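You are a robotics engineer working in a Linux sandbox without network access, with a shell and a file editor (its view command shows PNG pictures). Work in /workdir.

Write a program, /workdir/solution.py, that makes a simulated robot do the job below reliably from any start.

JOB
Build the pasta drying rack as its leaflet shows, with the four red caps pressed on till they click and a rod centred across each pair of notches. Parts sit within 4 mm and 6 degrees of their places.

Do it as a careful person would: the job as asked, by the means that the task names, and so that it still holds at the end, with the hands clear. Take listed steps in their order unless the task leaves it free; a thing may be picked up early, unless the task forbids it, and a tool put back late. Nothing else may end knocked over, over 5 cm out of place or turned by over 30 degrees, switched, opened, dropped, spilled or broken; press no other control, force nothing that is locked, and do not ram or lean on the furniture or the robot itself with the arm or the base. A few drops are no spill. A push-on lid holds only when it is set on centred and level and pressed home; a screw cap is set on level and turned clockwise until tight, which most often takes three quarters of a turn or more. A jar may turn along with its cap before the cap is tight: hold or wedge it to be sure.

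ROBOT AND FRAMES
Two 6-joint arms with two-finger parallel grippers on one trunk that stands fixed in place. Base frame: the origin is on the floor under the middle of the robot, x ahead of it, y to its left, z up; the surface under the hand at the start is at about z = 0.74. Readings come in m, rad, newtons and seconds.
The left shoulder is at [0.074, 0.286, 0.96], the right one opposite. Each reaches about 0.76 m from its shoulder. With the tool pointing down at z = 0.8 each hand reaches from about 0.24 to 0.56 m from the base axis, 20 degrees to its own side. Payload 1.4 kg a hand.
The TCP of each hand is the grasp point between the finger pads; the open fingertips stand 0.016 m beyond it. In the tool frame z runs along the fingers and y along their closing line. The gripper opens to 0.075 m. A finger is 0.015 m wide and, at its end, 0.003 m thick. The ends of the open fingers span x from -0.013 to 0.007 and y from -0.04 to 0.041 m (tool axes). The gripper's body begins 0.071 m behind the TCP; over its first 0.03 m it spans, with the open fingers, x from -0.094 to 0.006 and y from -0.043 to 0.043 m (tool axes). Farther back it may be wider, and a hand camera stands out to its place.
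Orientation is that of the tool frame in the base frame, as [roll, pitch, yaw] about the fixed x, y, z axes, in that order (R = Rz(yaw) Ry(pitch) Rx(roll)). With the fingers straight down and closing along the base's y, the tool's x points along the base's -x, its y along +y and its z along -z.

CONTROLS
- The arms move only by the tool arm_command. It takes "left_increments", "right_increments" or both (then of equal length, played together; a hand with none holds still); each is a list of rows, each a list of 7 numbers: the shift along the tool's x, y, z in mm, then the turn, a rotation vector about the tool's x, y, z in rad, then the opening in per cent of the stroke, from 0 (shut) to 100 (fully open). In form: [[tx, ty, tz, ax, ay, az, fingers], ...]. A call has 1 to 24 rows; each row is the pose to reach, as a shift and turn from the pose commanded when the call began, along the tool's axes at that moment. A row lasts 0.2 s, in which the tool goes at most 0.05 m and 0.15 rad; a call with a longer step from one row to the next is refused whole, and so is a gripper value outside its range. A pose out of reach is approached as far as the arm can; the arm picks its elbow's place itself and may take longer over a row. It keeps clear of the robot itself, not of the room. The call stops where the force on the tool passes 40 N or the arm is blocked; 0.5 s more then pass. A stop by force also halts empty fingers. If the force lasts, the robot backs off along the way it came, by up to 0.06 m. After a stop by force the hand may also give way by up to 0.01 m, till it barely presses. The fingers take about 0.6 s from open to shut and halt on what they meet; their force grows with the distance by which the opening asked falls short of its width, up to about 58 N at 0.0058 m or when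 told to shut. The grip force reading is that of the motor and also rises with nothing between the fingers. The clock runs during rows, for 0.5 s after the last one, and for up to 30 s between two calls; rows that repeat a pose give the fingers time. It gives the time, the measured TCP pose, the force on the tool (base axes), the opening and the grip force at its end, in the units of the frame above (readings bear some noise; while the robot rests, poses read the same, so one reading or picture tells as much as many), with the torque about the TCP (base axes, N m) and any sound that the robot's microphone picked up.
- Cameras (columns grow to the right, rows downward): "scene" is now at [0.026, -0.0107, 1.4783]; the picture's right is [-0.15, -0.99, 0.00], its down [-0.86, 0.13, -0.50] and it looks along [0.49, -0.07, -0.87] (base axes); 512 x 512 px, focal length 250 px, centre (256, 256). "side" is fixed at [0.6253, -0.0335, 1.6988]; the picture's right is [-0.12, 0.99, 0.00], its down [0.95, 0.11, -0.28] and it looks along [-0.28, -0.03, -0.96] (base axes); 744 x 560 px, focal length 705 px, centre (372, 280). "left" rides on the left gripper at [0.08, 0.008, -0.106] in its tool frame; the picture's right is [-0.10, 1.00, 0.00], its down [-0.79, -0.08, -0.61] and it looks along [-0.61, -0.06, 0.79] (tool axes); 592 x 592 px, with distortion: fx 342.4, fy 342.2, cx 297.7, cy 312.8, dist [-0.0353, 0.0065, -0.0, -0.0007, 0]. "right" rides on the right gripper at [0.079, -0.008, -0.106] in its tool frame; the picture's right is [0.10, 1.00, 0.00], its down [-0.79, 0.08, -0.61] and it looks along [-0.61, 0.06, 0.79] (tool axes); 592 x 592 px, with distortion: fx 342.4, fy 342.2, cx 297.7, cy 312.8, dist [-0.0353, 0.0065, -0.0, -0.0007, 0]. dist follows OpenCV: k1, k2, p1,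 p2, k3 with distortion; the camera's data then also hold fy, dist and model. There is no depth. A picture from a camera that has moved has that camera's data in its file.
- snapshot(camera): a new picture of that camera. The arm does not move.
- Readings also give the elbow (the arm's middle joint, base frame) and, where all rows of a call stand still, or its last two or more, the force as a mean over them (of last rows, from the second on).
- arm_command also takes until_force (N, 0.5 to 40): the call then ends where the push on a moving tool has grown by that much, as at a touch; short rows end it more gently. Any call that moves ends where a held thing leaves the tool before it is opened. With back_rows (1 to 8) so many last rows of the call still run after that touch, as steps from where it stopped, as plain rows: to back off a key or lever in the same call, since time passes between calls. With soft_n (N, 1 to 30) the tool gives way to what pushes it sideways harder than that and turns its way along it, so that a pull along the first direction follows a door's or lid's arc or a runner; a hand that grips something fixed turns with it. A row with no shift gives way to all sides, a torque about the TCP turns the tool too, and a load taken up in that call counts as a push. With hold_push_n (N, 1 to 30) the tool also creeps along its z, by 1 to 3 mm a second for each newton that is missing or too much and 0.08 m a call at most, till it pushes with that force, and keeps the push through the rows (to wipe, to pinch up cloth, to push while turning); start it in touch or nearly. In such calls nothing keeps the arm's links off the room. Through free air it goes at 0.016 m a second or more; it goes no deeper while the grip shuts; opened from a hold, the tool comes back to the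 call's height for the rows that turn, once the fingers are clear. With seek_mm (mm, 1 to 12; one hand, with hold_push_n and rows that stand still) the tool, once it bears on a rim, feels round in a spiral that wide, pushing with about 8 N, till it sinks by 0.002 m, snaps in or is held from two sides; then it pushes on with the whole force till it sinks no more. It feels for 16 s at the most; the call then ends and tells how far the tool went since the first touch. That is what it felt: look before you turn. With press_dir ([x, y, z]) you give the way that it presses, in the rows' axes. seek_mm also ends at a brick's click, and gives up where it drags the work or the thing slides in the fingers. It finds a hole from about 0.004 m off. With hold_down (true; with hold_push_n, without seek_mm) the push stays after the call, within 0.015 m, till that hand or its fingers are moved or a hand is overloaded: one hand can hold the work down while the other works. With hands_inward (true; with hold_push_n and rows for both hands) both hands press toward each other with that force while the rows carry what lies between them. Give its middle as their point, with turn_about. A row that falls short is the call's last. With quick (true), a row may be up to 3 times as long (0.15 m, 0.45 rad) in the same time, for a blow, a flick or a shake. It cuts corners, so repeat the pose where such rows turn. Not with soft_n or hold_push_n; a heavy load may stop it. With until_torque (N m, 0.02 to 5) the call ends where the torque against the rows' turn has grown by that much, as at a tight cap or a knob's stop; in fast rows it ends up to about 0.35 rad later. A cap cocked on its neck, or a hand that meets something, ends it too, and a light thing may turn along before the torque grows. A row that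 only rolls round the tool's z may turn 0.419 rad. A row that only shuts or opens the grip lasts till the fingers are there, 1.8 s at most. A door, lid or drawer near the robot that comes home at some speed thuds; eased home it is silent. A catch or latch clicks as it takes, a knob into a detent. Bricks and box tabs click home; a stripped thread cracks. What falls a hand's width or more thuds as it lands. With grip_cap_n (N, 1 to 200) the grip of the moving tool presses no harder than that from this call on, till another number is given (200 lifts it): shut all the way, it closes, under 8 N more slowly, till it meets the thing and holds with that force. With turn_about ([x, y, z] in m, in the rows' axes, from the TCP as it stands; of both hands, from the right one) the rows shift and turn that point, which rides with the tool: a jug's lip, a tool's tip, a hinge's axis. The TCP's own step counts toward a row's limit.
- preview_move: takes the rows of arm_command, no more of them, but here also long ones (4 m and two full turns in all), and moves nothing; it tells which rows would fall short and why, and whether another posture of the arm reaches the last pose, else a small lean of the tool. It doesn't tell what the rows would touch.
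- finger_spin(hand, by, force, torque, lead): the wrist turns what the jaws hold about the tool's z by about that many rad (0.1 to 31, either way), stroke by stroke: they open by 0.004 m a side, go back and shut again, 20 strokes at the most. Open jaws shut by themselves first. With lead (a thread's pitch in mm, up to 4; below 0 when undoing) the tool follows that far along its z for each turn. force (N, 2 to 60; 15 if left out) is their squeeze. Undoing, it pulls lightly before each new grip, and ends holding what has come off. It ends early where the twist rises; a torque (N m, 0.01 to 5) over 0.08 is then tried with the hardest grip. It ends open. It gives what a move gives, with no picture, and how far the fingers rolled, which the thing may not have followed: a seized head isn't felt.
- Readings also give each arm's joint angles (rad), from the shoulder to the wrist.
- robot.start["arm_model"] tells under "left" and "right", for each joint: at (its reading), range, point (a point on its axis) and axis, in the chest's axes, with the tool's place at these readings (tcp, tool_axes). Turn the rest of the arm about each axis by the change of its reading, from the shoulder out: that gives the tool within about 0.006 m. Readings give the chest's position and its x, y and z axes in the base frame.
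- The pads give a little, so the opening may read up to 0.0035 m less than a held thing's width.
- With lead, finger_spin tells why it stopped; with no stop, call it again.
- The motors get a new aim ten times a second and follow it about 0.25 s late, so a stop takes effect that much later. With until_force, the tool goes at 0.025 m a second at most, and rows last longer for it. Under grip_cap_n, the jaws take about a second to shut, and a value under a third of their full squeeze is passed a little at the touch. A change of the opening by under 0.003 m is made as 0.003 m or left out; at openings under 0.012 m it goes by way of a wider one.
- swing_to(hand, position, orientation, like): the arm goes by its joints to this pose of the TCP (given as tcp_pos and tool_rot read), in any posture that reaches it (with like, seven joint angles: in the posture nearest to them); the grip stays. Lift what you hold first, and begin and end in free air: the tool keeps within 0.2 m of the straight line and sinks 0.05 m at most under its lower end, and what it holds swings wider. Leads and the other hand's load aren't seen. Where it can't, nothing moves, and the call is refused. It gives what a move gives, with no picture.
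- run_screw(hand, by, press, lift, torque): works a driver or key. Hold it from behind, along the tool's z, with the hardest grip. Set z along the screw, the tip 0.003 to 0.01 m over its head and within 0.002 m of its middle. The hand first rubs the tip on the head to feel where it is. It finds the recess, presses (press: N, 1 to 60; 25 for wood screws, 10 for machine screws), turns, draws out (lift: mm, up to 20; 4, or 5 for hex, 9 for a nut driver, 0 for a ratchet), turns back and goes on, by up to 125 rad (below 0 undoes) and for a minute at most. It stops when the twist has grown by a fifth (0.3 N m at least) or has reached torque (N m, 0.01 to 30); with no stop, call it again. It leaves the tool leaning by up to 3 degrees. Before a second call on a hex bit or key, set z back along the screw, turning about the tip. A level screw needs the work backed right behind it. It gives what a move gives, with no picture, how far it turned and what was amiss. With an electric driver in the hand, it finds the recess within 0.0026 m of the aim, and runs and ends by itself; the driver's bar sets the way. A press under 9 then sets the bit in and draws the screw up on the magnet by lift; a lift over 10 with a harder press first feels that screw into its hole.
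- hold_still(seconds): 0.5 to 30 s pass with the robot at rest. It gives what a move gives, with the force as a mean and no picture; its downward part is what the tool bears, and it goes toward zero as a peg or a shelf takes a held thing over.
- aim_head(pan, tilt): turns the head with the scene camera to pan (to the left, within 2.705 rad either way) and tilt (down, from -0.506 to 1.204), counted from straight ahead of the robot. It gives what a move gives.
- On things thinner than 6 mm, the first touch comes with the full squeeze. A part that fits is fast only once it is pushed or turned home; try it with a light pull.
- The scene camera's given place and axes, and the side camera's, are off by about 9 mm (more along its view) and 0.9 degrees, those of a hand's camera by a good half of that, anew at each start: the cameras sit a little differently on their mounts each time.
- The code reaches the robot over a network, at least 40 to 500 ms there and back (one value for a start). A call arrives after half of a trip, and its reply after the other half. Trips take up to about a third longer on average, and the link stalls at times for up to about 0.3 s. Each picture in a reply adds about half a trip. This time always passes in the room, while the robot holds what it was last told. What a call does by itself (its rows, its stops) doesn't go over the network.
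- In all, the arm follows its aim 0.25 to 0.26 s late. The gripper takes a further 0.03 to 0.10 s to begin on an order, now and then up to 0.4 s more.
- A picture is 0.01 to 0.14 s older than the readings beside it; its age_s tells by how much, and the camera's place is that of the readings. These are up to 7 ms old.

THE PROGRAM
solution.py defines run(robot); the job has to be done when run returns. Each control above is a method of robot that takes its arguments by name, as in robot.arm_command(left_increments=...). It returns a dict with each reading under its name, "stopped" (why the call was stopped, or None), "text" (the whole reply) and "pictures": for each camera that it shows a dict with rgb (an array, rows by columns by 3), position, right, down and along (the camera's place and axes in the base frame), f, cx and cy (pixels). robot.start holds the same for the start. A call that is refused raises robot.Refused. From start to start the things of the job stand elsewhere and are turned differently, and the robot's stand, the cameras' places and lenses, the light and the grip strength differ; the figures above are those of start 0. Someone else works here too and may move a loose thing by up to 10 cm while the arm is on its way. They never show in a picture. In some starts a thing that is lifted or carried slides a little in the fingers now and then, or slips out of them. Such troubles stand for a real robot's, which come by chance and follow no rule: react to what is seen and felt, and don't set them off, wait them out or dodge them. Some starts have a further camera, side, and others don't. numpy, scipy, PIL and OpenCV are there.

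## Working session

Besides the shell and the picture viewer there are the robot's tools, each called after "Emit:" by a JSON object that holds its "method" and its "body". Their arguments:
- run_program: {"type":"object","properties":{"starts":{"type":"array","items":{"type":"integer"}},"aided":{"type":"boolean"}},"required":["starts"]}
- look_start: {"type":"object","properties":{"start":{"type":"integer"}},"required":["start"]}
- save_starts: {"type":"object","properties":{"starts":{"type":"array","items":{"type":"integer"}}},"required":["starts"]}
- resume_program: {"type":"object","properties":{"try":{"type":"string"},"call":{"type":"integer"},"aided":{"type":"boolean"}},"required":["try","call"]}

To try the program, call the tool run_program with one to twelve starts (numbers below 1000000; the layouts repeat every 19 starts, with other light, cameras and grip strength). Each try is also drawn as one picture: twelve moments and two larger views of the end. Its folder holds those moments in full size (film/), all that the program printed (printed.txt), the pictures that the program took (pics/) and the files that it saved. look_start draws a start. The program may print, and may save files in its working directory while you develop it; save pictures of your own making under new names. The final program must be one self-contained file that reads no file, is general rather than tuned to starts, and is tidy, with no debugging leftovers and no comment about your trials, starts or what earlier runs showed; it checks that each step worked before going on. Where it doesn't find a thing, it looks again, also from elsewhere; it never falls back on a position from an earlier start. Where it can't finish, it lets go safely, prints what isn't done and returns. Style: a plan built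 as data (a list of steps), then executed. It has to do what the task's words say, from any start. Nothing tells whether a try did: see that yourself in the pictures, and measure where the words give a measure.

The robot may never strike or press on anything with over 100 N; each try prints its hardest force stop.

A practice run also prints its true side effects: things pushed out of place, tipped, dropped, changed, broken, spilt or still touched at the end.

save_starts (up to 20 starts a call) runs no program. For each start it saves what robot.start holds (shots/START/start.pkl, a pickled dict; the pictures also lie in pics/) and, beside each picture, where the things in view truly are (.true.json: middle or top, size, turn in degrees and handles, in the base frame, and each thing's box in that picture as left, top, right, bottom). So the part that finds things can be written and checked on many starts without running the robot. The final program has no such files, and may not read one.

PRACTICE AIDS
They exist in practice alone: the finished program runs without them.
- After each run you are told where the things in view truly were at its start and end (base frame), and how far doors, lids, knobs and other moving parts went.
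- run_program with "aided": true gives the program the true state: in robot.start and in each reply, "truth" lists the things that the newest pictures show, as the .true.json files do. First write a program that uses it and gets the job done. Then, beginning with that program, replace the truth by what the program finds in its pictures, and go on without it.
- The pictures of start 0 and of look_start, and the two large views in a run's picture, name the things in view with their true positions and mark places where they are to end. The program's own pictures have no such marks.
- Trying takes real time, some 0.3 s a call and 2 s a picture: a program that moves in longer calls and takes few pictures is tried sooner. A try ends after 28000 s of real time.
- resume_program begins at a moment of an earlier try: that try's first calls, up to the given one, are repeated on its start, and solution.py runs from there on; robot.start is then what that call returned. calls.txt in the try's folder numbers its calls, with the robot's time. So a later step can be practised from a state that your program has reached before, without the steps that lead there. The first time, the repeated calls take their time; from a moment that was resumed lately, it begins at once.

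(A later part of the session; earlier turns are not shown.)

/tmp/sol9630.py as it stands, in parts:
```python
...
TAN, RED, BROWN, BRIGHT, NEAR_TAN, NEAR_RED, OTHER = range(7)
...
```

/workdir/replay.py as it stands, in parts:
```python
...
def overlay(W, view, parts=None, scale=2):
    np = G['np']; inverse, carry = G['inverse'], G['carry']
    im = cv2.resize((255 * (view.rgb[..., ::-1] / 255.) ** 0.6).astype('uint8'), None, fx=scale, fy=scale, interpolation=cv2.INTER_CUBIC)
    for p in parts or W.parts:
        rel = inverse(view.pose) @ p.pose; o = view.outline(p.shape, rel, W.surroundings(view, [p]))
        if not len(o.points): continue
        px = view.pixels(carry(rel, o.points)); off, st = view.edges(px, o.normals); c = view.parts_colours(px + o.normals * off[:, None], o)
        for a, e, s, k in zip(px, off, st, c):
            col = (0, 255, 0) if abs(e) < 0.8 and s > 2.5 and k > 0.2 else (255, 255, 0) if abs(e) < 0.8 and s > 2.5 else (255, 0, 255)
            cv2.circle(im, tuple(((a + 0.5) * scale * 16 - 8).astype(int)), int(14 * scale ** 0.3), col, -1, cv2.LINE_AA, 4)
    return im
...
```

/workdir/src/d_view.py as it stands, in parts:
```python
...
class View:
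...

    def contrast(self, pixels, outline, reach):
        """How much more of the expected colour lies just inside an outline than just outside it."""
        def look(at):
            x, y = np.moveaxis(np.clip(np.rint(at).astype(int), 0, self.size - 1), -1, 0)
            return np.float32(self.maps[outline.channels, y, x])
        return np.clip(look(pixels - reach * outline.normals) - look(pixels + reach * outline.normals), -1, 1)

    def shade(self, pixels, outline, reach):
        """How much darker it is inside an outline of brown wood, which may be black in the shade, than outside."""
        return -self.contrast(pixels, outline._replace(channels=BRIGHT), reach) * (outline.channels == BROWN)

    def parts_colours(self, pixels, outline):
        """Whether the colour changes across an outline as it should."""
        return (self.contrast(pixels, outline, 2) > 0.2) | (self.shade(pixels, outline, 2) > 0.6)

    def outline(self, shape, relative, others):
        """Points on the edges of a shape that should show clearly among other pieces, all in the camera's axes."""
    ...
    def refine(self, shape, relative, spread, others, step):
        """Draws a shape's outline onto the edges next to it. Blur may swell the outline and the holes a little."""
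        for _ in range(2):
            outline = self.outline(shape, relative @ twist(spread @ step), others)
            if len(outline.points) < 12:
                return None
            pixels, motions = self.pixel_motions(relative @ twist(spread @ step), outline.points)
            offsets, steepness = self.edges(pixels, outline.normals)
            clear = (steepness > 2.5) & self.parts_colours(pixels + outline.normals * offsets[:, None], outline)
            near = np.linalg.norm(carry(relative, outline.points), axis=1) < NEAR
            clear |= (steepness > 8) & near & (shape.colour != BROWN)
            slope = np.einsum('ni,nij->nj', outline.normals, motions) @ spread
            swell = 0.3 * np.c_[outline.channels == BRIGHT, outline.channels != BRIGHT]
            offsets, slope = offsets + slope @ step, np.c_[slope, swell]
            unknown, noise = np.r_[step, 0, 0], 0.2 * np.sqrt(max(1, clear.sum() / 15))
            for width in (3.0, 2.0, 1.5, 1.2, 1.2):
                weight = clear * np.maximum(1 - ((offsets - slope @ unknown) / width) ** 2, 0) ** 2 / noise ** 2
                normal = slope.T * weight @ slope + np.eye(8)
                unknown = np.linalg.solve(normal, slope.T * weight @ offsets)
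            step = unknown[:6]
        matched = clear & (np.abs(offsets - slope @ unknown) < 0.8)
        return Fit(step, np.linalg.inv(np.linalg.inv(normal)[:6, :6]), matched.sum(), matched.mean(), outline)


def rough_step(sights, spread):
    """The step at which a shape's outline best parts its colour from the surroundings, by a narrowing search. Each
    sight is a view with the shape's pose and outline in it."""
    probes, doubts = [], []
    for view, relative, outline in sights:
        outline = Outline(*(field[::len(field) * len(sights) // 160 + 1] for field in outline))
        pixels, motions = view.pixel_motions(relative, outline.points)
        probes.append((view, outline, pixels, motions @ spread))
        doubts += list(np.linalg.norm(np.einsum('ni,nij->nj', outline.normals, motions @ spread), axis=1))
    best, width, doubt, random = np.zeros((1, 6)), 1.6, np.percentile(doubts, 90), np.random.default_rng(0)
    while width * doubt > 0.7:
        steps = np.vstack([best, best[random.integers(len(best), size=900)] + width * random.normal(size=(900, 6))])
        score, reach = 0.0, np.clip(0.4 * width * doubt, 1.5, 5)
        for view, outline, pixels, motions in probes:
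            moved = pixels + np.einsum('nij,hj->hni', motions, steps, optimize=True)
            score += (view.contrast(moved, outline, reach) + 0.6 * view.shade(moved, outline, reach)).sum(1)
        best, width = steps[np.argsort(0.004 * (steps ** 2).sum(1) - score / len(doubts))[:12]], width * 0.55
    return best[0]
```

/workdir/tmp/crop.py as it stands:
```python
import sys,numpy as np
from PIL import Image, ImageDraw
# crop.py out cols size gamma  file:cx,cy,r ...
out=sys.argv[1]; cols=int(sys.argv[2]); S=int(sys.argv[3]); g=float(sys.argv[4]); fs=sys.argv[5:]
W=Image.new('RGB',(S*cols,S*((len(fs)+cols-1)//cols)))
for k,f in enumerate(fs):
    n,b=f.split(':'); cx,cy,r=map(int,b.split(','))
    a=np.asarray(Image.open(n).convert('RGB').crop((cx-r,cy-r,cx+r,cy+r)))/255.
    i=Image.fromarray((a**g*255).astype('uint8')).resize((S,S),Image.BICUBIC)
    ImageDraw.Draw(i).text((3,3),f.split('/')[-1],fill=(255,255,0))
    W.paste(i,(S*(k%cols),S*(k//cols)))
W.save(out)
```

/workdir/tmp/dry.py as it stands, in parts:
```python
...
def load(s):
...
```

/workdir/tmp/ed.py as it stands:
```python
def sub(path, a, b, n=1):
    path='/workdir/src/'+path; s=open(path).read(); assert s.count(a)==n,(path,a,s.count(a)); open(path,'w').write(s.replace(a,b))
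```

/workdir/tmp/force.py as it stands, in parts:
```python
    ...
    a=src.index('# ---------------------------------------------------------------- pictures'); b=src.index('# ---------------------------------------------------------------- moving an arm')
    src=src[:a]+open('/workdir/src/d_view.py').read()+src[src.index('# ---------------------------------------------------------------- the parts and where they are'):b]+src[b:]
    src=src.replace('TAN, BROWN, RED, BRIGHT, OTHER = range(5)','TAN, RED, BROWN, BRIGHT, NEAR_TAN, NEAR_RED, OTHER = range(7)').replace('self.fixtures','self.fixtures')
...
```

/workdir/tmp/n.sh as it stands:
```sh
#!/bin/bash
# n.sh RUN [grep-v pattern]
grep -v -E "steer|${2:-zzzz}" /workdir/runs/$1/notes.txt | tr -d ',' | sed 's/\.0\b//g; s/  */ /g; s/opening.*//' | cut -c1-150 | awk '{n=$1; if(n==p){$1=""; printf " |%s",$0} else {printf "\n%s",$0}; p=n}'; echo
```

```bash
cd /workdir && bash tmp/n.sh 029_start41 | awk -F'[][]' '$2>160 && $2<300' | cut -c1-200
```

```text
[161] rack . | load True [-0 -0 0 -0.6 0.3 -0.6] | miss [[0.6 0.7 -3.3] [0.4 0.6 -3.3]]
[163] rack o | load True [-0.1 0 0.1 -0.6 1 -0.6] | entered [[0.5 -1.2 12.3] [0.5 -1.3 12.3]] | truth post[1.5 0.7 0.3]
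[165] rack o | load True [-0.1 0 0.1 -0.8 0.5 -0.8] | sunk [[-0.1 0.2 0.1] [-0.2 0.2 0.1]]
[169] rack .o | left [[0.7 0.8 1.1] [0.7 0.8 1.1]] | truth post[0.3 0.4 0] | ===== 4 fit the far right post clock 265.4 cpu 86.62 | choice right -0.24 [454.9 -231.1 767.5] tilt 20 spin 0.17
[174] miss [[0.9 -1.6 3.7]]
[176] miss [[1.4 -1.6 1.9]]
[178] miss [[-1.5 -0.9 -3.2]]
[180] miss [[-2.2 -0.2 4.7]]
[182] miss [[0.7 0.1 1.4]]
[185] at grasp [0.3 -1.4 0.3]
[186] shut 16.8 [-0.1 -1.3 -1]
[188] load True [0.1 0.2 -0.2 -6 1.1 3.9] 
[190] rack oo | load True [0 0 0 1.3 0.8 2.2]
[192] rack oo | load True [0 -0 -0 0.5 -0.1 0.6] | miss [[-4.5 -0.6 3.4] [-3.8 -0.4 3.4]]
[194] rack oo | load True [-0 0 0 0.5 0.4 0.4] | miss [[-4.4 -4.9 -1.7] [-4.1 -4.5 -1.7]]
[196] rack oo | load True [0 -0 0 0.3 0.2 -0] | miss [[-0.6 0.1 -2.2] [-0.8 0.2 -2.2]]
[198] rack oo | load True [0.1 -0.1 -0.1 3.1 8.4 -0.6] | entered [[0.9 2.3 20.9] [0.8 2.5 20.9]] | truth post[-1.5 -0.1 -0.1]
[200] rack oo | load True [0 0 -0 0.6 -0.3 0.7] | miss [[-6 -2.2 2.9] [-5.3 -1.8 2.9]]
[202] rack oo | load True [-0.1 0 0.1 0.2 0.5 -0.2] | miss [[-5 0.7 -3.8] [-4.3 0.5 -3.8]]
[204] rack oo | load True [0 0 0 0.1 0.2 -0.4] | miss [[-1.2 3.3 7.1] [-0.9 3.1 7.1]]
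[206] rack oo | load True [-0 0 0 0.2 0.2 0] | miss [[-1.3 0.9 1.2] [-1.1 0.8 1.2]]
[208] rack oo | load True [0 0 -0 0.1 0.1 -0] | miss [[0.2 -0.1 0.6] [0.1 -0.1 0.6]]
[210] rack oo | load True [-0 0 0 -0.1 0.2 -0.5] | entered [[2.5 -2.3 20.6] [2.1 -2 20.6]] | truth post[-1.4 0.5 -0.4]
[212] rack oo | load True [-0 0 0 -0 0.1 -0.4] | miss [[-4.6 -4.4 2.3] [-3.8 -4 2.3]]
[214] rack oo | load True [0 0 -0 -0.2 0.1 -0.8] | miss [[-3.2 -3.6 -1.7] [-2.9 -3.9 -1.7]]
[216] rack oo | load True [-0 0 0 -0.2 0.2 -0.9] | miss [[0.4 -1.2 -0.7] [0.1 -1.3 -0.7]]
[218] rack oo | load True [-0 0 0 -0.2 0.1 -0.8] | miss [[-0.2 1.1 -0.5] [-0.5 0.9 -0.5]]
[220] rack oo | load True [0 0 -0 -0.1 0.1 -0.4] | miss [[0.6 -1 -0.3] [0.2 -0.9 -0.3]]
[222] rack oo | load True [0 -0 -0 -0.1 0.1 -0.4] | miss [[0.1 0.7 -0.3] [-0.2 0.7 -0.3]]
[224] rack oo | load True [-0 0 0 0.1 0.2 -0] | entered [[-0.3 0.7 22.1] [-0.7 0.8 22.1]] | truth post[-2.4 -3.1 1.1]
[226] rack oo | load True [-0 0 0 -0.1 0.2 -0.5] | miss [[-2.9 4.5 6.4] [-2.4 4.6 6.4]]
[228] rack oo | load True [0 0 -0 -0.1 0.1 -0.3] | miss [[-1.8 -0.9 -1.4] [-1.5 -0.6 -1.4]]
[230] rack oo | load True [-0 0 0 -0.2 0.1 -0.7] | miss [[-0.1 -0.3 -0.2] [-0.2 -0.2 -0.2]]
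[232] rack oo | load True [0 0 -0 -0.3 0.1 -1.1] | entered [[1.7 -0.3 20.7] [1.3 -0.3 20.7]] | truth post[-0.2 -0.2 -0.3]
[234] rack oo | load True [-0 0 0 -0.2 0.1 -0.8] | miss [[-2 -3.2 8.5] [-1.7 -3 8.5]]
[236] rack oo | load True [-0 0 0 -0.4 0.1 -1.3] | miss [[-1.9 -0.3 1.6] [-1.6 -0.4 1.6]]
[238] rack oo | load True [0 0 -0 -0.3 0.1 -1.1] | miss [[-1.4 0.1 -0.2] [-1.1 0 -0.2]]
[240] rack oo | load True [0 0 -0 -0.4 0.1 -1.2] | miss [[-0.8 0.3 -3.2] [-0.6 0.3 -3.2]]
[242] rack oo | load True [0 0 -0 -0.4 0.1 -1.2] | entered [[-0.7 3.1 21] [-1 3 21]] | truth post[-1.4 -0 0]
[244] rack oo | load True [0 0 -0 -0.2 0.1 -0.8] | miss [[-3.8 1.1 7.4] [-3.6 1.2 7.4]]
[246] rack oo | load True [-0 0 0 0.2 0.1 0.3] | miss [[8.1 3 8] [7.4 2.9 8]]
[248] rack oo | load True [0 0 -0 -0.1 0.1 -0.3] | miss [[0.7 -2.5 1.3] [0.8 -2.4 1.3]]
[250] rack oo | load True [-0 0 -0 0.1 0.1 0.2] | miss [[-1.1 -1.6 -0.1] [-0.9 -1.7 -0.1]]
[252] rack oo | load True [0 0 -0 -0.1 0.1 -0.2] | miss [[0.4 -0.9 -0.6] [0.5 -1 -0.6]]
[254] rack oo | load True [0 0 -0 -0.1 0.1 -0.3] | miss [[0.2 -0.3 -0.7] [0.3 -0.4 -0.7]]
[256] rack oo | load True [-0 0 0 -0.1 0.1 -0.2] | entered [[-0.2 -2.4 20.8] [-0.5 -2.7 20.8]] | truth post[0.3 -0 -0.2]
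[258] rack oo | load True [0 0 -0 -0.2 0.1 -0.6] | miss [[-2.4 -3.5 7.9] [-2.1 -3.3 7.9]]
[260] rack oo | load True [0 0 -0 -0 0.1 -0.1] | miss [[-2 -0.3 3.1] [-1.9 -0.2 3.1]]
[262] rack oo | load True [0 0 -0 -0.2 0.1 -0.5] | miss [[1 1.1 2.5] [0.8 1 2.5]]
[264] rack oo | load True [0 0 -0 0.1 0.1 0.1] | miss [[-0.1 -0.2 -0.1] [-0.2 -0.1 -0.1]]
[266] rack oo | load True [0 0 -0 -0.1 0.1 -0.2] | entered [[-4 -2.9 22.2] [-4.7 -3 22.2]] | truth post[-1.6 -2.3 1.2]
[268] rack oo | load True [0.1 -0 0 1.7 9.7 -1.7] | miss [[-2.9 1.2 7.4] [-2.3 1.5 7.4]]
[270] rack oo | load True [-0 0 0 -0.2 0.7 -0.7] | miss [[-2.5 -1.4 -0.9] [-2.2 -0.8 -0.9]]
[272] rack oo | load True [-0 0 0 0 0.2 -0.2] | miss [[-0.6 -0.5 -0.8] [-0.6 -0.1 -0.8]]
[274] rack oo | load True [0.1 -0 -0.1 0.1 -0.6 0.4] | entered [[4.1 0.4 21.2] [3.5 0.7 21.2]] | truth post[-0.4 0.2 0.2]
[275] TROUBLE fit the far right post the post does not go in
[277] rack oo | load True [-0 0 0 0.2 0.1 0.4]
[279] rack oo | load True [-0 0 0 0.2 0.1 0.4] | miss [[-0 1.3 9.7] [-0 1.3 9.7]]
[281] rack oo | load True [0 0 -0 -0.1 0.1 -0.4] | miss [[-0.7 1 4.6] [-0.7 1 4.6]]
[283] rack oo | load True [0 0 -0 -0 0 -0.1] | miss [[-1.1 -0 -0.5] [-1 -0 -0.5]]
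[285] rack oo | load True [0 0 -0 -0.2 0.1 -0.5] | miss [[0.6 -0.8 -0.5] [0.6 -0.8 -0.5]]
[287] rack oo | load True [0 0 -0 0 -0 0.1] | miss [[-0.2 -1.2 -0.7] [-0.2 -1.2 -0.7]]
[289] rack oo | load True [-0 -0 -0 -0.2 -0 -0.5] | miss [[0.4 -1.2 -0.7] [0.3 -1.5 -0.7]]
[291] rack oo | load True [0 0 -0 0 0 0.2] | miss [[1.2 0.5 0.1] [1 0.1 0.1]]
[293] rack oo | load True [-0 0 -0 -0 0 -0.1] | miss [[-3.2 -0.3 0.7] [-3 -0.6 0.7]]
[295] rack oo | load True [0 -0 -0 -0.1 -0.1 -0.3] | miss [[-2 -0.2 -0.7] [-1.7 -0.5 -0.7]]
[297] rack oo | load True [-0 0 0 -0.1 0.1 -0.4] | miss [[0.2 0.6 -0.5] [0.4 0.2 -0.5]]
[299] rack oo | load True [-0 0 -0 -0.4 0.1 -1] | entered [[2.5 1 20.8] [2.2 0.6 20.8]] | truth post[-0.1 0 -0.2]
```

```bash
cd /workdir && V=1 OWN=1 python3 replay.py 029_start41 4 5 2>&1 | grep -E "steer|miss|entered" | awk -F'[][]' '$2>188 && $2<268' | tr -d ',' | cut -c1-200
```

```text
[192]   miss [[-4.5 -0.6 3.4] [-3.8 -0.4 3.4]]
[193]    steer [0.0 -12.0 35.9 -41.8 1.6 -4.0] lead [2.2 -8.4 5.1 -5.9 12.3 -2.7] got [0.6 -2.1 28.2 -31.7 7.6 -0.5]
[194]   miss [[-4.4 -4.9 -1.7] [-4.1 -4.5 -1.7]]
[195]    steer [6.3 -2.2 -0.0 -13.2 0.0 2.8] lead [3.7 -18.3 12.8 -16.0 6.3 4.4] got [7.2 -5.2 14.0 -23.6 -0.6 0.1]
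[196]   miss [[-0.6 0.1 -2.2] [-0.8 0.2 -2.2]]
[197]    steer [0.0 14.1 26.9 -35.6 1.6 2.5] lead [2.8 11.8 7.6 -8.2 6.9 7.1] got [0.7 0.9 10.3 -14.3 -0.1 2.5]
[198]   entered [[0.9 2.3 20.9] [0.8 2.5 20.9]]
[200]   miss [[-6.0 -2.2 2.9] [-5.3 -1.8 2.9]]
[201]    steer [-2.5 -9.0 29.6 -41.7 -5.0 -2.7] lead [-6.9 -11.1 7.6 -8.2 -18.0 -7.8] got [-4.0 -2.3 31.0 -35.8 -14.8 -4.5]
[202]   miss [[-5.0 0.7 -3.8] [-4.3 0.5 -3.8]]
[203]    steer [0.0 -6.3 -33.7 25.1 7.7 2.6] lead [-5.3 -17.8 -10.9 9.6 6.3 4.3] got [-1.6 -6.3 -36.6 32.6 3.8 4.6]
[204]   miss [[-1.2 3.3 7.1] [-0.9 3.1 7.1]]
[205]    steer [-2.7 -6.7 31.4 -28.7 5.4 -5.3] lead [-4.3 -17.8 6.0 -9.8 10.2 -3.8] got [-2.3 -6.8 33.4 -27.8 3.0 -6.4]
[206]   miss [[-1.3 0.9 1.2] [-1.1 0.8 1.2]]
[207]    steer [0.0 -2.5 9.4 -10.8 3.8 -0.6] lead [-4.7 -17.8 4.2 -10.7 12.6 -2.8] got [0.2 -8.8 17.8 -16.9 4.6 1.7]
[208]   miss [[0.2 -0.1 0.6] [0.1 -0.1 0.6]]
[209]    steer [0.0 7.7 48.6 -53.2 0.0 0.0] lead [-4.9 11.8 1.5 -6.4 11.7 -5.1] got [-0.1 -0.2 28.8 -30.9 5.4 -4.0]
[210]   entered [[2.5 -2.3 20.6] [2.1 -2.0 20.6]]
[212]   miss [[-4.6 -4.4 2.3] [-3.8 -4.0 2.3]]
[213]    steer [0.0 -10.7 29.9 -39.3 -8.4 1.5] lead [-1.9 -11.3 1.5 -6.4 -11.3 4.4] got [0.3 -6.0 29.9 -38.2 -9.6 1.0]
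[214]   miss [[-3.2 -3.6 -1.7] [-2.9 -3.9 -1.7]]
[215]    steer [11.4 -2.4 -0.0 -9.0 12.5 12.3] lead [3.7 -16.0 1.4 -7.5 8.9 4.9] got [9.4 -1.8 3.5 -12.3 10.1 7.1]
[216]   miss [[0.4 -1.2 -0.7] [0.1 -1.3 -0.7]]
[217]    steer [4.1 -0.6 0.0 0.0 3.5 4.4] lead [5.7 -16.5 -2.1 -4.1 11.3 10.2] got [5.2 -0.3 -0.1 0.1 0.3 2.2]
[218]   miss [[-0.2 1.1 -0.5] [-0.5 0.9 -0.5]]
[219]    steer [0.0 0.0 -0.0 0.0 4.5 3.2] lead [4.7 -16.8 -2.0 -4.2 14.5 12.4] got [0.2 -1.3 0.2 -0.7 10.3 7.4]
[220]   miss [[0.6 -1.0 -0.3] [0.2 -0.9 -0.3]]
[221]    steer [2.2 0.0 0.0 0.0 0.0 0.0] lead [4.4 -15.6 -2.2 -3.5 8.7 8.1] got [3.4 0.3 0.1 0.8 0.5 3.6]
[222]   miss [[0.1 0.7 -0.3] [-0.2 0.7 -0.3]]
[223]    steer [0.0 14.9 32.6 -40.3 0.0 -6.5] lead [3.2 11.7 0.7 -6.0 8.2 -2.8] got [-0.1 3.8 12.5 -17.7 0.5 -4.1]
[224]   entered [[-0.3 0.7 22.1] [-0.7 0.8 22.1]]
[226]   miss [[-2.9 4.5 6.4] [-2.4 4.6 6.4]]
[227]    steer [-10.9 -21.7 57.6 -51.4 -2.3 -8.9] lead [-5.9 -12.1 0.7 -6.0 -8.2 -5.4] got [-10.4 -14.6 50.8 -46.5 -0.7 -9.3]
[228]   miss [[-1.8 -0.9 -1.4] [-1.5 -0.6 -1.4]]
[229]    steer [0.0 -8.1 9.1 -10.4 -0.7 0.0] lead [-6.4 -19.3 7.5 -10.8 -9.8 -5.0] got [-0.5 -11.2 17.3 -14.9 0.1 0.5]
[230]   miss [[-0.1 -0.3 -0.2] [-0.2 -0.2 -0.2]]
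[231]    steer [-1.4 -0.0 58.2 -60.4 -3.2 0.0] lead [-5.9 -16.1 3.1 -7.3 -10.7 -5.5] got [0.1 -13.6 45.5 -39.5 -0.4 -0.3]
[232]   entered [[1.7 -0.3 20.7] [1.3 -0.3 20.7]]
[234]   miss [[-2.0 -3.2 8.5] [-1.7 -3.0 8.5]]
[235]    steer [4.2 0.0 21.2 -28.0 0.0 4.8] lead [3.7 13.3 3.1 -7.3 -12.4 8.2] got [2.1 -0.7 27.2 -29.6 -5.1 4.7]
[236]   miss [[-1.9 -0.3 1.6] [-1.6 -0.4 1.6]]
[237]    steer [0.0 -0.0 7.7 -12.5 0.0 -1.7] lead [5.8 13.9 0.4 -5.6 -7.3 -3.3] got [0.8 1.6 5.8 -7.3 1.0 0.5]
[238]   miss [[-1.4 0.1 -0.2] [-1.1 0.0 -0.2]]
[239]    steer [0.0 0.0 -0.0 -3.2 0.0 -3.1] lead [5.0 12.4 2.3 -10.9 -8.3 -5.4] got [0.2 0.7 11.0 -13.6 -1.3 -4.5]
[240]   miss [[-0.8 0.3 -3.2] [-0.6 0.3 -3.2]]
[241]    steer [1.6 0.0 47.5 -50.4 6.2 7.3] lead [4.8 11.7 0.6 -7.1 8.9 5.7] got [2.4 -14.3 34.1 -30.4 6.6 4.7]
[242]   entered [[-0.7 3.1 21.0] [-1.0 3.0 21.0]]
[244]   miss [[-3.8 1.1 7.4] [-3.6 1.2 7.4]]
[245]    steer [-4.8 12.2 0.0 -13.8 0.0 0.0] lead [-5.9 21.1 -34.2 -7.1 6.1 -4.1] got [-3.3 15.1 -19.5 -17.5 0.0 -1.6]
[246]   miss [[8.1 3.0 8.0] [7.4 2.9 8.0]]
[247]    steer [-1.2 -9.1 30.8 -5.0 0.0 0.0] lead [-7.4 -13.8 0.6 -4.5 6.1 -2.6] got [-4.8 -6.0 29.1 -5.6 -0.6 -3.5]
[248]   miss [[0.7 -2.5 1.3] [0.8 -2.4 1.3]]
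[249]    steer [0.0 -4.7 13.0 -11.0 -7.7 2.6] lead [-3.7 -16.9 2.3 -3.9 -8.2 5.7] got [-0.7 -3.8 9.2 -4.7 -5.9 5.0]
[250]   miss [[-1.1 -1.6 -0.1] [-0.9 -1.7 -0.1]]
[251]    steer [0.0 0.0 -0.0 -3.8 -4.1 0.0] lead [-3.0 -17.7 6.1 -10.1 -9.9 3.3] got [0.5 -2.1 6.9 -9.5 -0.8 -0.9]
[252]   miss [[0.4 -0.9 -0.6] [0.5 -1.0 -0.6]]
[253]    steer [0.0 0.0 0.0 0.0 -3.3 0.0] lead [-3.5 -15.6 -0.8 -4.4 -13.2 4.2] got [-0.2 0.3 0.2 0.6 -2.1 0.6]
[254]   miss [[0.2 -0.3 -0.7] [0.3 -0.4 -0.7]]
[255]    steer [0.0 -0.0 56.9 -58.3 -1.2 0.0] lead [-3.4 -15.9 2.5 -5.6 -14.4 3.6] got [-0.2 -16.5 47.0 -38.9 -0.3 -0.5]
[256]   entered [[-0.2 -2.4 20.8] [-0.5 -2.7 20.8]]
[258]   miss [[-2.4 -3.5 7.9] [-2.1 -3.3 7.9]]
[259]    steer [5.0 -0.0 20.9 -29.1 0.0 3.3] lead [6.4 4.0 2.5 -5.6 8.9 7.9] got [6.5 0.3 20.1 -22.7 0.7 1.5]
[260]   miss [[-2.0 -0.3 3.1] [-1.9 -0.2 3.1]]
[261]    steer [0.0 -0.0 12.6 -17.9 1.6 1.8] lead [4.9 3.8 3.3 -12.1 8.9 9.6] got [0.0 -0.2 4.9 -12.6 -0.6 3.1]
[262]   miss [[1.0 1.1 2.5] [0.8 1.0 2.5]]
[263]    steer [0.0 -0.0 8.6 -5.6 2.3 0.0] lead [4.8 3.9 11.0 -17.3 11.1 8.3] got [0.6 0.2 9.9 -6.8 3.0 -0.1]
[264]   miss [[-0.1 -0.2 -0.1] [-0.2 -0.1 -0.1]]
[265]    steer [0.0 7.3 46.9 -52.6 0.0 0.9] lead [4.3 13.1 9.7 -16.1 10.4 8.4] got [0.5 -7.1 34.4 -37.0 0.1 -0.2]
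[266]   entered [[-4.0 -2.9 22.2] [-4.7 -3.0 22.2]]
```

```bash
cd /workdir && for s in 38:536:570 41:835:875 56:660:700; do IFS=: read a b c <<< "$s"; echo == $a; bash tmp/n.sh 029_start$a | awk -F'[][]' -v b=$b -v c=$c '$2>b && $2<c' | cut -c1-230; done; for a in 38 39 41 55 56; do echo == $a; grep -A14 "check far left cap" runs/029_start$a/notes.txt | grep -E "check|truth" | tr -d ',' | cut -c1-420; done
```

```text
== 38
[538] rack oooooooooooooo | load True [0.1 -0 -0.1 -0.6 0.6 0.1] | miss [[-0.7 0.3 2.3] [-0.7 0.5 1.8]]
[540] rack oooooooooooooo | load True [0 0 -0.1 -0.7 0.1 0.3] | entered [[-1.2 -0.4 2.6] [-1.2 -0.6 2]] | truth rod[1.1 0.5 0.3]
[543] rack ooooooooooooooo | left [[-2.9 0.7 1.5] [-2.9 0.5 1.8]] | TROUBLE fit the rod 4 the rod does not sit right
[546] left [[-2.9 0.7 1.5] [-2.9 0.5 1.8]] | choice right -0.44 [451.8 -52.4 936.9] tilt 20 spin 0.17 end
[551] miss [[-0.1 1.1 3.8]]
[554] at grasp [0.6 0.3 0.9]
[555] shut 10.6 [0.9 0.4 0.6]
[557] rack oooooooooooooo | load True [0.3 0 0.2 -0.8 1.1 0.4] | sunk [[-0.5 0.7 -0.4] [-0.5 1 0.1]]
[560] rack ooooooooooooooo | left [[0.1 0.7 -1.6] [0.1 0.9 -1.6]] | truth rod[0.8 -0.3 -0.2] | ===== 17 fit the rod 5 clock 804.4 cpu 169.6 | choice left -0.45 [417.3 175.6 758.4] tilt 20 spin 0.00 end
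[565] miss [[1.6 -0.7 8.3]]
[567] miss [[-0.1 0 3.1]]
== 41
[836] rack ooooooooooooo | load True [0 -0 -0.1 -2.1 -0.2 1] | miss [[-1.2 0.2 1.5] [-1.2 -0 1.4]]
[838] rack ooooooooooooo | load True [-0 -0 0.1 -1.1 1 1] | miss [[-0.9 0.3 -2.5] [-0.9 0.3 -3.4]]
[840] rack ooooooooooooo | load True [0 -0 0 -1.9 0.2 0.9] | miss [[0 0 5.6] [0.1 0.4 5.2]]
[842] rack ooooooooooooo | load True [0 -0 -0 -1.7 1.8 1.1] | miss [[-0.1 -0.1 1.8] [-0 0.1 2.1]]
[844] rack ooooooooooooo | load True [0 -0 -0 -0.1 1.1 0.4] | entered [[-0.2 -0.5 4.3] [-0.2 -0.3 4.9]] | truth rod[-0.2 0.3 0.6]
[847] rack oooooooooooooo | left [[-0.6 1 1.6] [-0.6 1.3 3.1]] | TROUBLE fit the rod 3 the rod does not sit right
[850] left [[-0.6 1 1.6] [-0.6 1.3 3.1]] | choice right -0.49 [476.7 -58.9 938.1] tilt 20 spin 0.35 end
[858] miss [[-1.4 -0.5 9.1]]
[860] miss [[-1.2 1.9 2.2]]
[862] miss [[-2.3 1.2 -4.5]]
[864] miss [[-0.5 1.1 4.1]]
[866] miss [[0.5 0.5 2]]
[869] at grasp [0.8 -0.7 -0.7]
[870] shut 10.6 [1 -0.7 -0.7]
[873] rack oooooooooooooo | left [[1.4 0.6 -1.3] [1.3 0.3 -1.5]] | truth rod[-0 0.1 -0.1] | ===== 16 fit the rod 4 clock 1261 cpu 296.1 | choice left -0.42 [498.3 189.3 758.2] tilt 24 spin 0.00 end
== 56
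[662] rack oooooooooooooo | load True [0 0 -0.1 -1 0.1 0.6] | miss [[-0.2 -0.4 8.8] [-0.2 -0.2 8.9]]
[664] rack oooooooooooooo | load True [0 0 -0.1 -0.3 0.2 0.2] | miss [[0.6 -1.3 7.6] [0.6 -1.2 8.1]]
[666] rack oooooooooooooo | load True [0 0 -0.1 0.2 0.2 -0] | miss [[-1.1 1.3 -1.9] [-1.1 1.7 -1.7]]
[668] rack oooooooooooooo | load True [0 0 -0.1 0 0 -0] | miss [[-1.5 0.1 -1.6] [-1.5 0.4 -1.6]]
[670] rack oooooooooooooo | load True [0 0 -0.1 0.3 0.2 -0.1] | miss [[0.5 -0.7 0.3] [0.5 -0.2 1.3]]
[672] rack oooooooooooooo | load True [0 0 -0.1 0.8 0.1 -0.4] | entered [[-0.4 -0 4.2] [-0.4 0.2 5.2]] | truth rod[0.9 0.4 -0.4]
[674] rack oooooooooooooo | load True [0 0 -0 0.9 0.1 -0.5] | sunk [[0.4 -0.6 3.4] [0.4 -0.7 4.7]]
[677] rack ooooooooooooooo | left [[0.8 0.6 1.7] [0.7 0.9 6.9]] | TROUBLE fit the rod 4 the rod does not sit right
[679] choice right -0.47 [507.5 -61.8 939.6] tilt 20 spin 0.17 end
[684] miss [[-0.4 0.1 7.3]]
[686] miss [[0.2 0.4 3.1]]
[689] at grasp [0.9 1.4 0]
[690] shut 10.6 [1.2 1.3 -0.3]
[692] load True [-0.5 -0.1 1.1 2.9 8.1 5.8] 
[694] rack oooooooooooooo | load True [-0.2 0.1 0.5 0.3 0.5 -0.1]
[696] rack ooXooooooooooo | load True [-0.1 -0 0.2 -4.9 1.6 1.9] | miss [[-0.5 -0.6 12] [-0.5 -0.3 11.9]]
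[698] rack oooooooooooooo | load True [-0.1 0.1 0.2 4.2 4.6 -2.5] | miss [[0.2 -0.7 8] [0.2 -0.7 7.8]]
== 38
[641]   check far left cap 0.9685 [[0.2 0.3 0.4] [-0.2 0.1 0.4]]
[641]   check far right cap 0.9125 [[0.1 0.1 0.4] [-0.0 0.1 0.4]]
[641]   check near left cap 0.931 [[0.1 0.3 0.3] [-0.1 0.2 0.3]]
[641]   check near right cap 0.9619 [[0.1 0.1 0.2] [-0.0 0.2 0.2]]
[641]   check rod 1 0.6842 [[-0.5 0.3 -0.1] [-0.5 0.0 -0.3]]
[641]   check rod 2 0.6452 [[-1.1 -0.3 0.2] [-1.1 -0.5 -0.1]]
[641]   check rod 3 0.6573 [[-1.4 -0.6 0.2] [-1.4 -0.5 -0.3]]
[641]   check rod 4 0.7222 [[-1.5 0.4 -0.1] [-1.5 0.3 -0.3]]
[641]   check rod 5 0.6627 [[-1.5 -0.6 0.1] [-1.5 -0.5 -0.2]]
[641]   check rod 6 0.6536 [[0.0 0.5 0.1] [0.0 0.4 -0.2]]
== 39
[613]   check far left cap 0.9391 [[0.3 0.2 0.3] [-0.1 -0.2 0.3]]
[613]   check far right cap 0.9091 [[0.1 -0.2 0.3] [-0.1 -0.0 0.2]]
[613]   check near left cap 0.9341 [[0.1 0.1 0.3] [-0.0 -0.1 0.3]]
[613]   check near right cap 0.9579 [[0.1 -0.1 0.1] [0.0 0.1 0.1]]
[613]   check rod 1 0.7724 [[0.1 -0.6 0.2] [0.1 -0.4 -0.1]]
[613]   check rod 2 0.7886 [[-0.0 0.1 0.0] [-0.0 0.5 -0.3]]
[613]   check rod 3 0.5686 [[-0.7 -0.0 0.1] [-0.7 0.1 -0.3]]
[613]   check rod 4 0.6837 [[-1.8 0.2 -0.0] [-1.8 0.1 -0.2]]
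[613]   check rod 5 0.7059 [[1.8 -0.2 0.0] [1.8 0.1 -0.2]]
[613]   check rod 6 0.735 [[-0.2 -0.0 0.0] [-0.2 0.2 -0.2]]
== 41
[978]   check far left cap 0.8476 [[0.2 0.1 0.5] [-0.2 0.1 0.5]]
[978]   check far right cap 0.9167 [[0.2 -0.2 0.3] [-0.3 0.2 0.3]]
[978]   check near left cap 0.9479 [[0.2 0.1 0.2] [0.1 -0.2 0.2]]
[978]   check near right cap 0.8161 [[-0.5 -0.2 0.2] [-0.3 -0.0 0.2]]
[978]   check rod 1 0.6364 [[0.5 -0.4 0.3] [0.4 -0.6 0.0]]
[978]   check rod 2 0.5447 [[0.1 -0.4 0.2] [0.1 -0.3 -0.1]]
[978]   check rod 3 0.6095 [[-0.2 0.3 -0.0] [-0.2 0.1 -0.3]]
[978]   check rod 4 0.531 [[-0.8 0.2 0.0] [-0.8 0.4 -0.4]]
[978]   check rod 5 0.5826 [[-0.8 0.6 0.1] [-0.8 0.5 -0.3]]
[978]   check rod 6 0.4815 [[0.4 -0.3 0.2] [0.5 -0.2 -0.1]]
== 55
[660]   check far left cap 0.9115 [[0.1 0.3 0.4] [-0.1 0.1 0.4]]
[660]   check far right cap 0.9722 [[-0.0 -0.1 0.3] [-0.1 -0.0 0.3]]
[660]   check near left cap 0.9015 [[0.3 0.1 0.3] [-0.0 -0.1 0.3]]
[660]   check near right cap 0.906 [[0.3 -0.2 0.3] [0.1 -0.1 0.3]]
[660]   check rod 1 0.7157 [[-0.0 0.3 -0.2] [-0.0 -0.2 -0.2]]
[660]   check rod 2 0.7453 [[-1.5 0.0 -0.1] [-1.5 0.1 -0.2]]
[660]   check rod 3 0.6842 [[-1.5 0.3 -0.1] [-1.5 0.2 -0.3]]
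[660]   check rod 4 0.6786 [[0.0 -0.2 0.2] [0.0 -0.3 -0.2]]
[660]   check rod 5 0.7342 [[-1.2 -0.4 0.1] [-1.2 -0.2 -0.2]]
[660]   check rod 6 0.6304 [[-2.0 -0.3 0.1] [-2.0 -0.3 -0.2]]
== 56
[777]   check far left cap 0.9444 [[0.0 0.1 0.3] [-0.2 0.0 0.3]]
[777]   check far right cap 0.9718 [[0.2 -0.2 0.5] [-0.1 0.0 0.5]]
[777]   check near left cap 0.9524 [[0.1 0.3 0.3] [-0.1 0.1 0.3]]
[777]   check near right cap 0.8625 [[0.2 -0.4 0.3] [-0.0 -0.3 0.3]]
[777]   check rod 1 0.7101 [[-0.1 -0.2 -0.0] [-0.1 -0.2 -0.4]]
[777]   check rod 2 0.5948 [[-1.6 -0.3 0.2] [-1.6 -0.3 -0.4]]
[777]   check rod 3 0.6571 [[-0.3 -0.1 0.0] [-0.3 0.2 -0.3]]
[777]   check rod 4 0.6638 [[-0.1 0.0 0.1] [-0.1 0.2 -0.3]]
[777]   check rod 5 0.7324 [[-0.7 0.4 0.0] [-0.7 0.3 -0.4]]
[777]   check rod 6 0.7857 [[-0.1 -0.4 0.1] [-0.1 -0.3 -0.3]]
```

```bash
cd /workdir && cat > tmp/e7.py <<'EOF'
from ed import sub
sub('d_view.py', '''    def contrast(self, pixels, outline, reach):
        """How much more of the expected colour lies just inside an outline than just outside it."""
        def look(at):
            x, y = np.moveaxis(np.clip(np.rint(at).astype(int), 0, self.size - 1), -1, 0)
            return np.float32(self.maps[outline.channels, y, x])
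        return np.clip(look(pixels - reach * outline.normals) - look(pixels + reach * outline.normals), -1, 1)

    def shade(self, pixels, outline, reach):
        """How much darker it is inside an outline of brown wood, which may be black in the shade, than outside."""
        return -self.contrast(pixels, outline._replace(channels=BRIGHT), reach) * (outline.channels == BROWN)

    def parts_colours(self, pixels, outline):
        """Whether the colour changes across an outline as it should."""
        return (self.contrast(pixels, outline, 2) > 0.2) | (self.shade(pixels, outline, 2) > 0.6)
''', '''    def contrasts(self, pixels, outline, reach):
        """How much more of the expected colour lies just inside an outline than just outside it, and how well the
        light bears that out: brown wood may be black in the shade, and tan wood tints what is dark beside it."""
        inner, outer = (np.moveaxis(np.clip(np.rint(pixels + way * outline.normals).astype(int), 0, self.size - 1), -1, 0)
                        for way in (-reach, reach))
        own, other, light, beside = (np.float32(self.maps[channel, y, x])
                                     for channel in (outline.channels, BRIGHT) for x, y in (inner, outer))
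        way = np.select([outline.channels == BROWN, outline.channels == TAN], [-1, own * (light > beside)])
        return np.clip(own - other, -1, 1), way * np.clip(light - beside, -1, 1)
''')
sub('d_view.py', '''            clear = (steepness > 2.5) & self.parts_colours(pixels + outline.normals * offsets[:, None], outline)
''', '''            colour, light = self.contrasts(pixels + outline.normals * offsets[:, None], outline, 2)
            clear = (steepness > 2.5) & ((colour > 0.2) | (light > 0.5))
''')
sub('d_view.py', '''            score += (view.contrast(moved, outline, reach) + 0.6 * view.shade(moved, outline, reach)).sum(1)
''', '''            colour, light = view.contrasts(moved, outline, reach)
            score += np.where(outline.channels == BROWN, colour + 0.6 * light, np.maximum(colour, light)).sum(1)
''')
EOF
cd tmp && python3 e7.py && cd .. && python3 - <<'EOF'
s=open('/workdir/replay.py').read()
s=s.replace("c = view.parts_colours(px + o.normals * off[:, None], o)","c = view.parts_colours(px + o.normals * off[:, None], o) if hasattr(view, 'parts_colours') else (lambda a, b: (a > 0.2) | (b > 0.5))(*view.contrasts(px + o.normals * off[:, None], o, 2))")
open('/workdir/replay.py','w').write(s)
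EOF
export OMP_NUM_THREADS=1; for a in 41 39; do (python3 replay.py 029_start$a 19 20 | grep -E "check|truth|DIV|rack" | tr -d ',' | cut -c1-420 > tmp/o$a.txt) & done; wait; cat tmp/o41.txt tmp/o39.txt
```

```text
[969] ===== 19 check the rack clock 0 cpu 0.4524
[978]   rack oo.oooooooooooooo
[978]   rack ooooooo..oo.ooooo
[978]   rack o.ooooooo.ooo....
[978]   rack oo.ooooo...oooooo
[978]   check far left cap 0.8558 [[0.2 0.1 0.5] [-0.3 0.1 0.4]]
[978]   check far right cap 0.9167 [[0.2 -0.2 0.3] [-0.3 0.2 0.3]]
[978]   check near left cap 0.9479 [[0.1 0.1 0.2] [0.0 -0.1 0.2]]
[978]   check near right cap 0.8276 [[-0.4 -0.1 0.2] [-0.3 0.1 0.2]]
[978]   check rod 1 0.8586 [[0.4 -0.4 0.4] [0.4 -0.6 0.0]]
[978]   check rod 2 0.845 [[0.0 -0.4 0.2] [0.0 -0.5 -0.1]]
[978]   check rod 3 0.8585 [[-0.1 0.3 0.0] [-0.2 0.1 -0.3]]
[978]   check rod 4 0.8306 [[-0.8 0.3 0.1] [-0.7 0.6 -0.3]]
[978]   check rod 5 0.8448 [[-0.8 0.7 0.1] [-0.8 0.5 -0.3]]
[978]   check rod 6 0.7701 [[0.3 -0.3 0.3] [0.3 -0.2 0.1]]
[978] truth rail[0.1 1.0 -0.1] rail[0.4 -0.2 0.0] rod[1.0 0.7 0.2] rod[0.7 0.1 -0.1] rod[-0.4 0.6 -0.1] rod[-0.0 -0.1 -0.2] rod[0.1 0.4 0.1] rod[-0.0 0.9 0.0] post[1.0 -0.1 0.0] post[0.3 0.1 -0.0] post[0.9 0.9 0.0] post[0.2 0.1 -1.1] cap[1.0 0.8 -0.2] cap[0.3 0.1 -0.3] cap[0.1 0.1 -0.3] cap[56.8 18.1 16.0]
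[604] ===== 19 check the rack clock 0 cpu 0.3755
[613]   rack o.oooooo.oooooooo
[613]   rack ooooooooooooooooo
[613]   rack ooooooooo.ooo....
[613]   rack oooooooo...oooooo
[613]   check far left cap 0.9043 [[0.2 0.2 0.3] [-0.3 -0.1 0.3]]
[613]   check far right cap 0.9403 [[0.2 -0.1 0.3] [-0.1 0.1 0.3]]
[613]   check near left cap 0.9231 [[0.2 0.3 0.3] [0.1 0.1 0.3]]
[613]   check near right cap 0.9474 [[0.2 -0.2 0.2] [0.0 0.0 0.2]]
[613]   check rod 1 0.8571 [[-0.0 -0.6 0.2] [-0.0 -0.7 -0.1]]
[613]   check rod 2 0.9237 [[0.6 0.4 0.0] [0.5 0.3 -0.3]]
[613]   check rod 3 0.7379 [[0.0 0.1 0.0] [0.0 -0.2 -0.3]]
[613]   check rod 4 0.8704 [[-0.0 0.0 0.0] [-0.0 0.1 -0.2]]
[613]   check rod 5 0.8393 [[2.0 0.1 -0.0] [2.0 -0.1 -0.2]]
[613]   check rod 6 0.8679 [[1.0 0.4 -0.0] [1.0 0.5 -0.1]]
[613] truth rail[0.1 -0.7 -0.0] rail[0.5 0.3 -0.0] rod[-0.1 -0.2 -0.0] rod[0.2 -0.3 -0.2] rod[0.7 -0.4 -0.0] rod[0.4 -0.7 -0.1] rod[0.1 -0.6 -0.1] rod[0.9 -0.8 -0.1] post[0.9 -0.7 0.1] post[-0.5 -0.2 0.0] post[0.2 -0.8 0.0] post[1.0 -0.6 0.1] cap[0.9 -0.8 -0.1] cap[1.2 -0.7 -0.2] cap[50.3 -29.9 15.8] cap[-0.4 -0.5 -0.3]
```

```bash
cd /workdir && cat tmp/pic.py; python3 - <<'EOF'
import pickle,numpy as np
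L=pickle.load(open('/workdir/runs/029_start40/log.pkl','rb'))
for k in (512,513,514,515,516,519,521,523,525,527):
    n,a,r=L[k]; T=r.get('truth'); T=T['things'] if isinstance(T,dict) else T
    print(k,n,r.get('clock'),r.get('right_tcp_pos'),r.get('right_opening'),[(x['centre'],x.get('yaw')) for x in T or [] if 'rod' in x['name']], [l for l in r.get('text','').splitlines() if 'heard' in l])
print([x for x in T if 'rod' in x['name']][0]); print([x for x in T if 'cap' in x['name']][:1]); print(np.round(L[513][1]['right_increments'],2))
EOF
```

```text
"""pic.py RUN cols size gamma  n:cx,cy,r ...  (n = my call count)"""
import sys,subprocess; sys.path.insert(0,'/workdir'); import replay
r=replay.Replay(sys.argv[1]); a=[]
for x in sys.argv[5:]:
    n,b=(x.split(':')+['296,296,296'])[:2]; k=int(n)-r.first; k=max(j for j in r.file if j<=k); a.append(r.file[k]+':'+b)
subprocess.run(['python3','/workdir/tmp/crop.py','/workdir/tmp/m.png',*sys.argv[2:5],*a])
512 snapshot None None None [([0.464, 0.227, 0.758], -92.0), ([0.463, 0.2, 0.758], -92.0), ([0.463, 0.173, 0.758], -92.0), ([0.461, 0.145, 0.798], -92.0), ([0.465, -0.154, 0.935], -90.0), ([0.46, 0.092, 0.758], -92.0)] []
513 arm_command 750.9 [0.3836, 0.1574, 0.93] 0.0 [([0.464, 0.227, 0.758], -92.0), ([0.464, 0.2, 0.758], -91.0), ([0.462, 0.171, 0.758], -92.0), ([0.43, 0.177, 0.77], 144.0), ([0.465, -0.154, 0.935], -90.0), ([0.46, 0.091, 0.758], -91.0)] []
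514 swing_to 751.8 [0.3832, 0.1576, 0.9301] 0.0 [([0.464, 0.227, 0.758], -92.0), ([0.464, 0.2, 0.758], -91.0), ([0.462, 0.171, 0.758], -92.0), ([0.43, 0.177, 0.77], 144.0), ([0.465, -0.154, 0.935], -90.0), ([0.46, 0.091, 0.758], -91.0)] []
515 arm_command 753.3 [0.3832, 0.1579, 0.9303] 0.01 [([0.464, 0.227, 0.758], -92.0), ([0.464, 0.2, 0.758], -91.0), ([0.462, 0.171, 0.758], -92.0), ([0.43, 0.177, 0.77], 144.0), ([0.465, -0.154, 0.935], -90.0), ([0.46, 0.091, 0.758], -91.0)] []
516 arm_command 758.7 [0.3845, 0.1571, 1.0022] 0.01 [([0.464, 0.227, 0.758], -92.0), ([0.464, 0.2, 0.758], -91.0), ([0.462, 0.171, 0.758], -92.0), ([0.43, 0.177, 0.77], 144.0), ([0.465, -0.154, 0.935], -90.0), ([0.46, 0.091, 0.758], -91.0)] []
519 arm_command 766.3 [0.2404, -0.4406, 1.0443] 0.01 [([0.464, 0.227, 0.758], -92.0), ([0.464, 0.2, 0.758], -91.0), ([0.462, 0.171, 0.758], -92.0), ([0.43, 0.177, 0.77], 144.0), ([0.465, -0.154, 0.935], -90.0), ([0.46, 0.091, 0.758], -91.0)] []
521 snapshot None None None [([0.464, 0.227, 0.758], -92.0), ([0.464, 0.2, 0.758], -91.0), ([0.462, 0.171, 0.758], -92.0), ([0.43, 0.177, 0.77], 144.0), ([0.465, -0.154, 0.935], -90.0), ([0.46, 0.091, 0.758], -91.0)] []
523 snapshot None None None [([0.464, 0.227, 0.758], -92.0), ([0.464, 0.2, 0.758], -91.0), ([0.462, 0.171, 0.758], -92.0), ([0.43, 0.177, 0.77], 144.0), ([0.465, -0.154, 0.935], -90.0), ([0.46, 0.091, 0.758], -91.0)] []
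525 snapshot None None None [([0.464, 0.227, 0.758], -92.0), ([0.464, 0.2, 0.758], -91.0), ([0.462, 0.171, 0.758], -92.0), ([0.43, 0.177, 0.77], 144.0), ([0.465, -0.154, 0.935], -90.0), ([0.46, 0.091, 0.758], -91.0)] []
527 snapshot None None None [([0.464, 0.227, 0.758], -92.0), ([0.464, 0.2, 0.758], -91.0), ([0.462, 0.171, 0.758], -92.0), ([0.43, 0.177, 0.77], 144.0), ([0.465, -0.154, 0.935], -90.0), ([0.46, 0.091, 0.758], -91.0)] []
{'name': 'drying rod', 'centre': [0.464, 0.227, 0.758], 'size': [0.012, 0.19, 0.012], 'yaw': -92.0, 'tilt': 0, 'foot_top_z': [0.752, 0.764]}
[{'name': 'post cap', 'centre': [0.414, 0.039, 0.951], 'size': [0.022, 0.022, 0.021], 'yaw': 61.0, 'tilt': 0, 'foot_top_z': [0.94, 0.961]}]
[[-2.0000e-02 -5.9000e-01  1.9000e+00  0.0000e+00 -0.0000e+00 -0.0000e+00
   0.0000e+00]
 [-1.0430e+01  6.6100e+00 -1.8730e+01 -3.0000e-02 -1.0000e-02 -0.0000e+00
   0.0000e+00]
 [-2.0380e+01  1.2910e+01 -3.9750e+01 -6.0000e-02 -3.0000e-02  0.0000e+00
   0.0000e+00]
 [-2.9870e+01  1.8310e+01 -6.1140e+01 -9.0000e-02 -4.0000e-02  0.0000e+00
   0.0000e+00]
 [-3.8850e+01  2.2810e+01 -8.2830e+01 -1.2000e-01 -5.0000e-02  0.0000e+00
   0.0000e+00]
 [-4.7300e+01  2.6410e+01 -1.0479e+02 -1.5000e-01 -7.0000e-02  0.0000e+00
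   0.0000e+00]
 [-5.5200e+01  2.9110e+01 -1.2696e+02 -1.8000e-01 -8.0000e-02  1.0000e-02
   0.0000e+00]
 [-6.2530e+01  3.0940e+01 -1.4931e+02 -2.1000e-01 -9.0000e-02  1.0000e-02
   0.0000e+00]]
```

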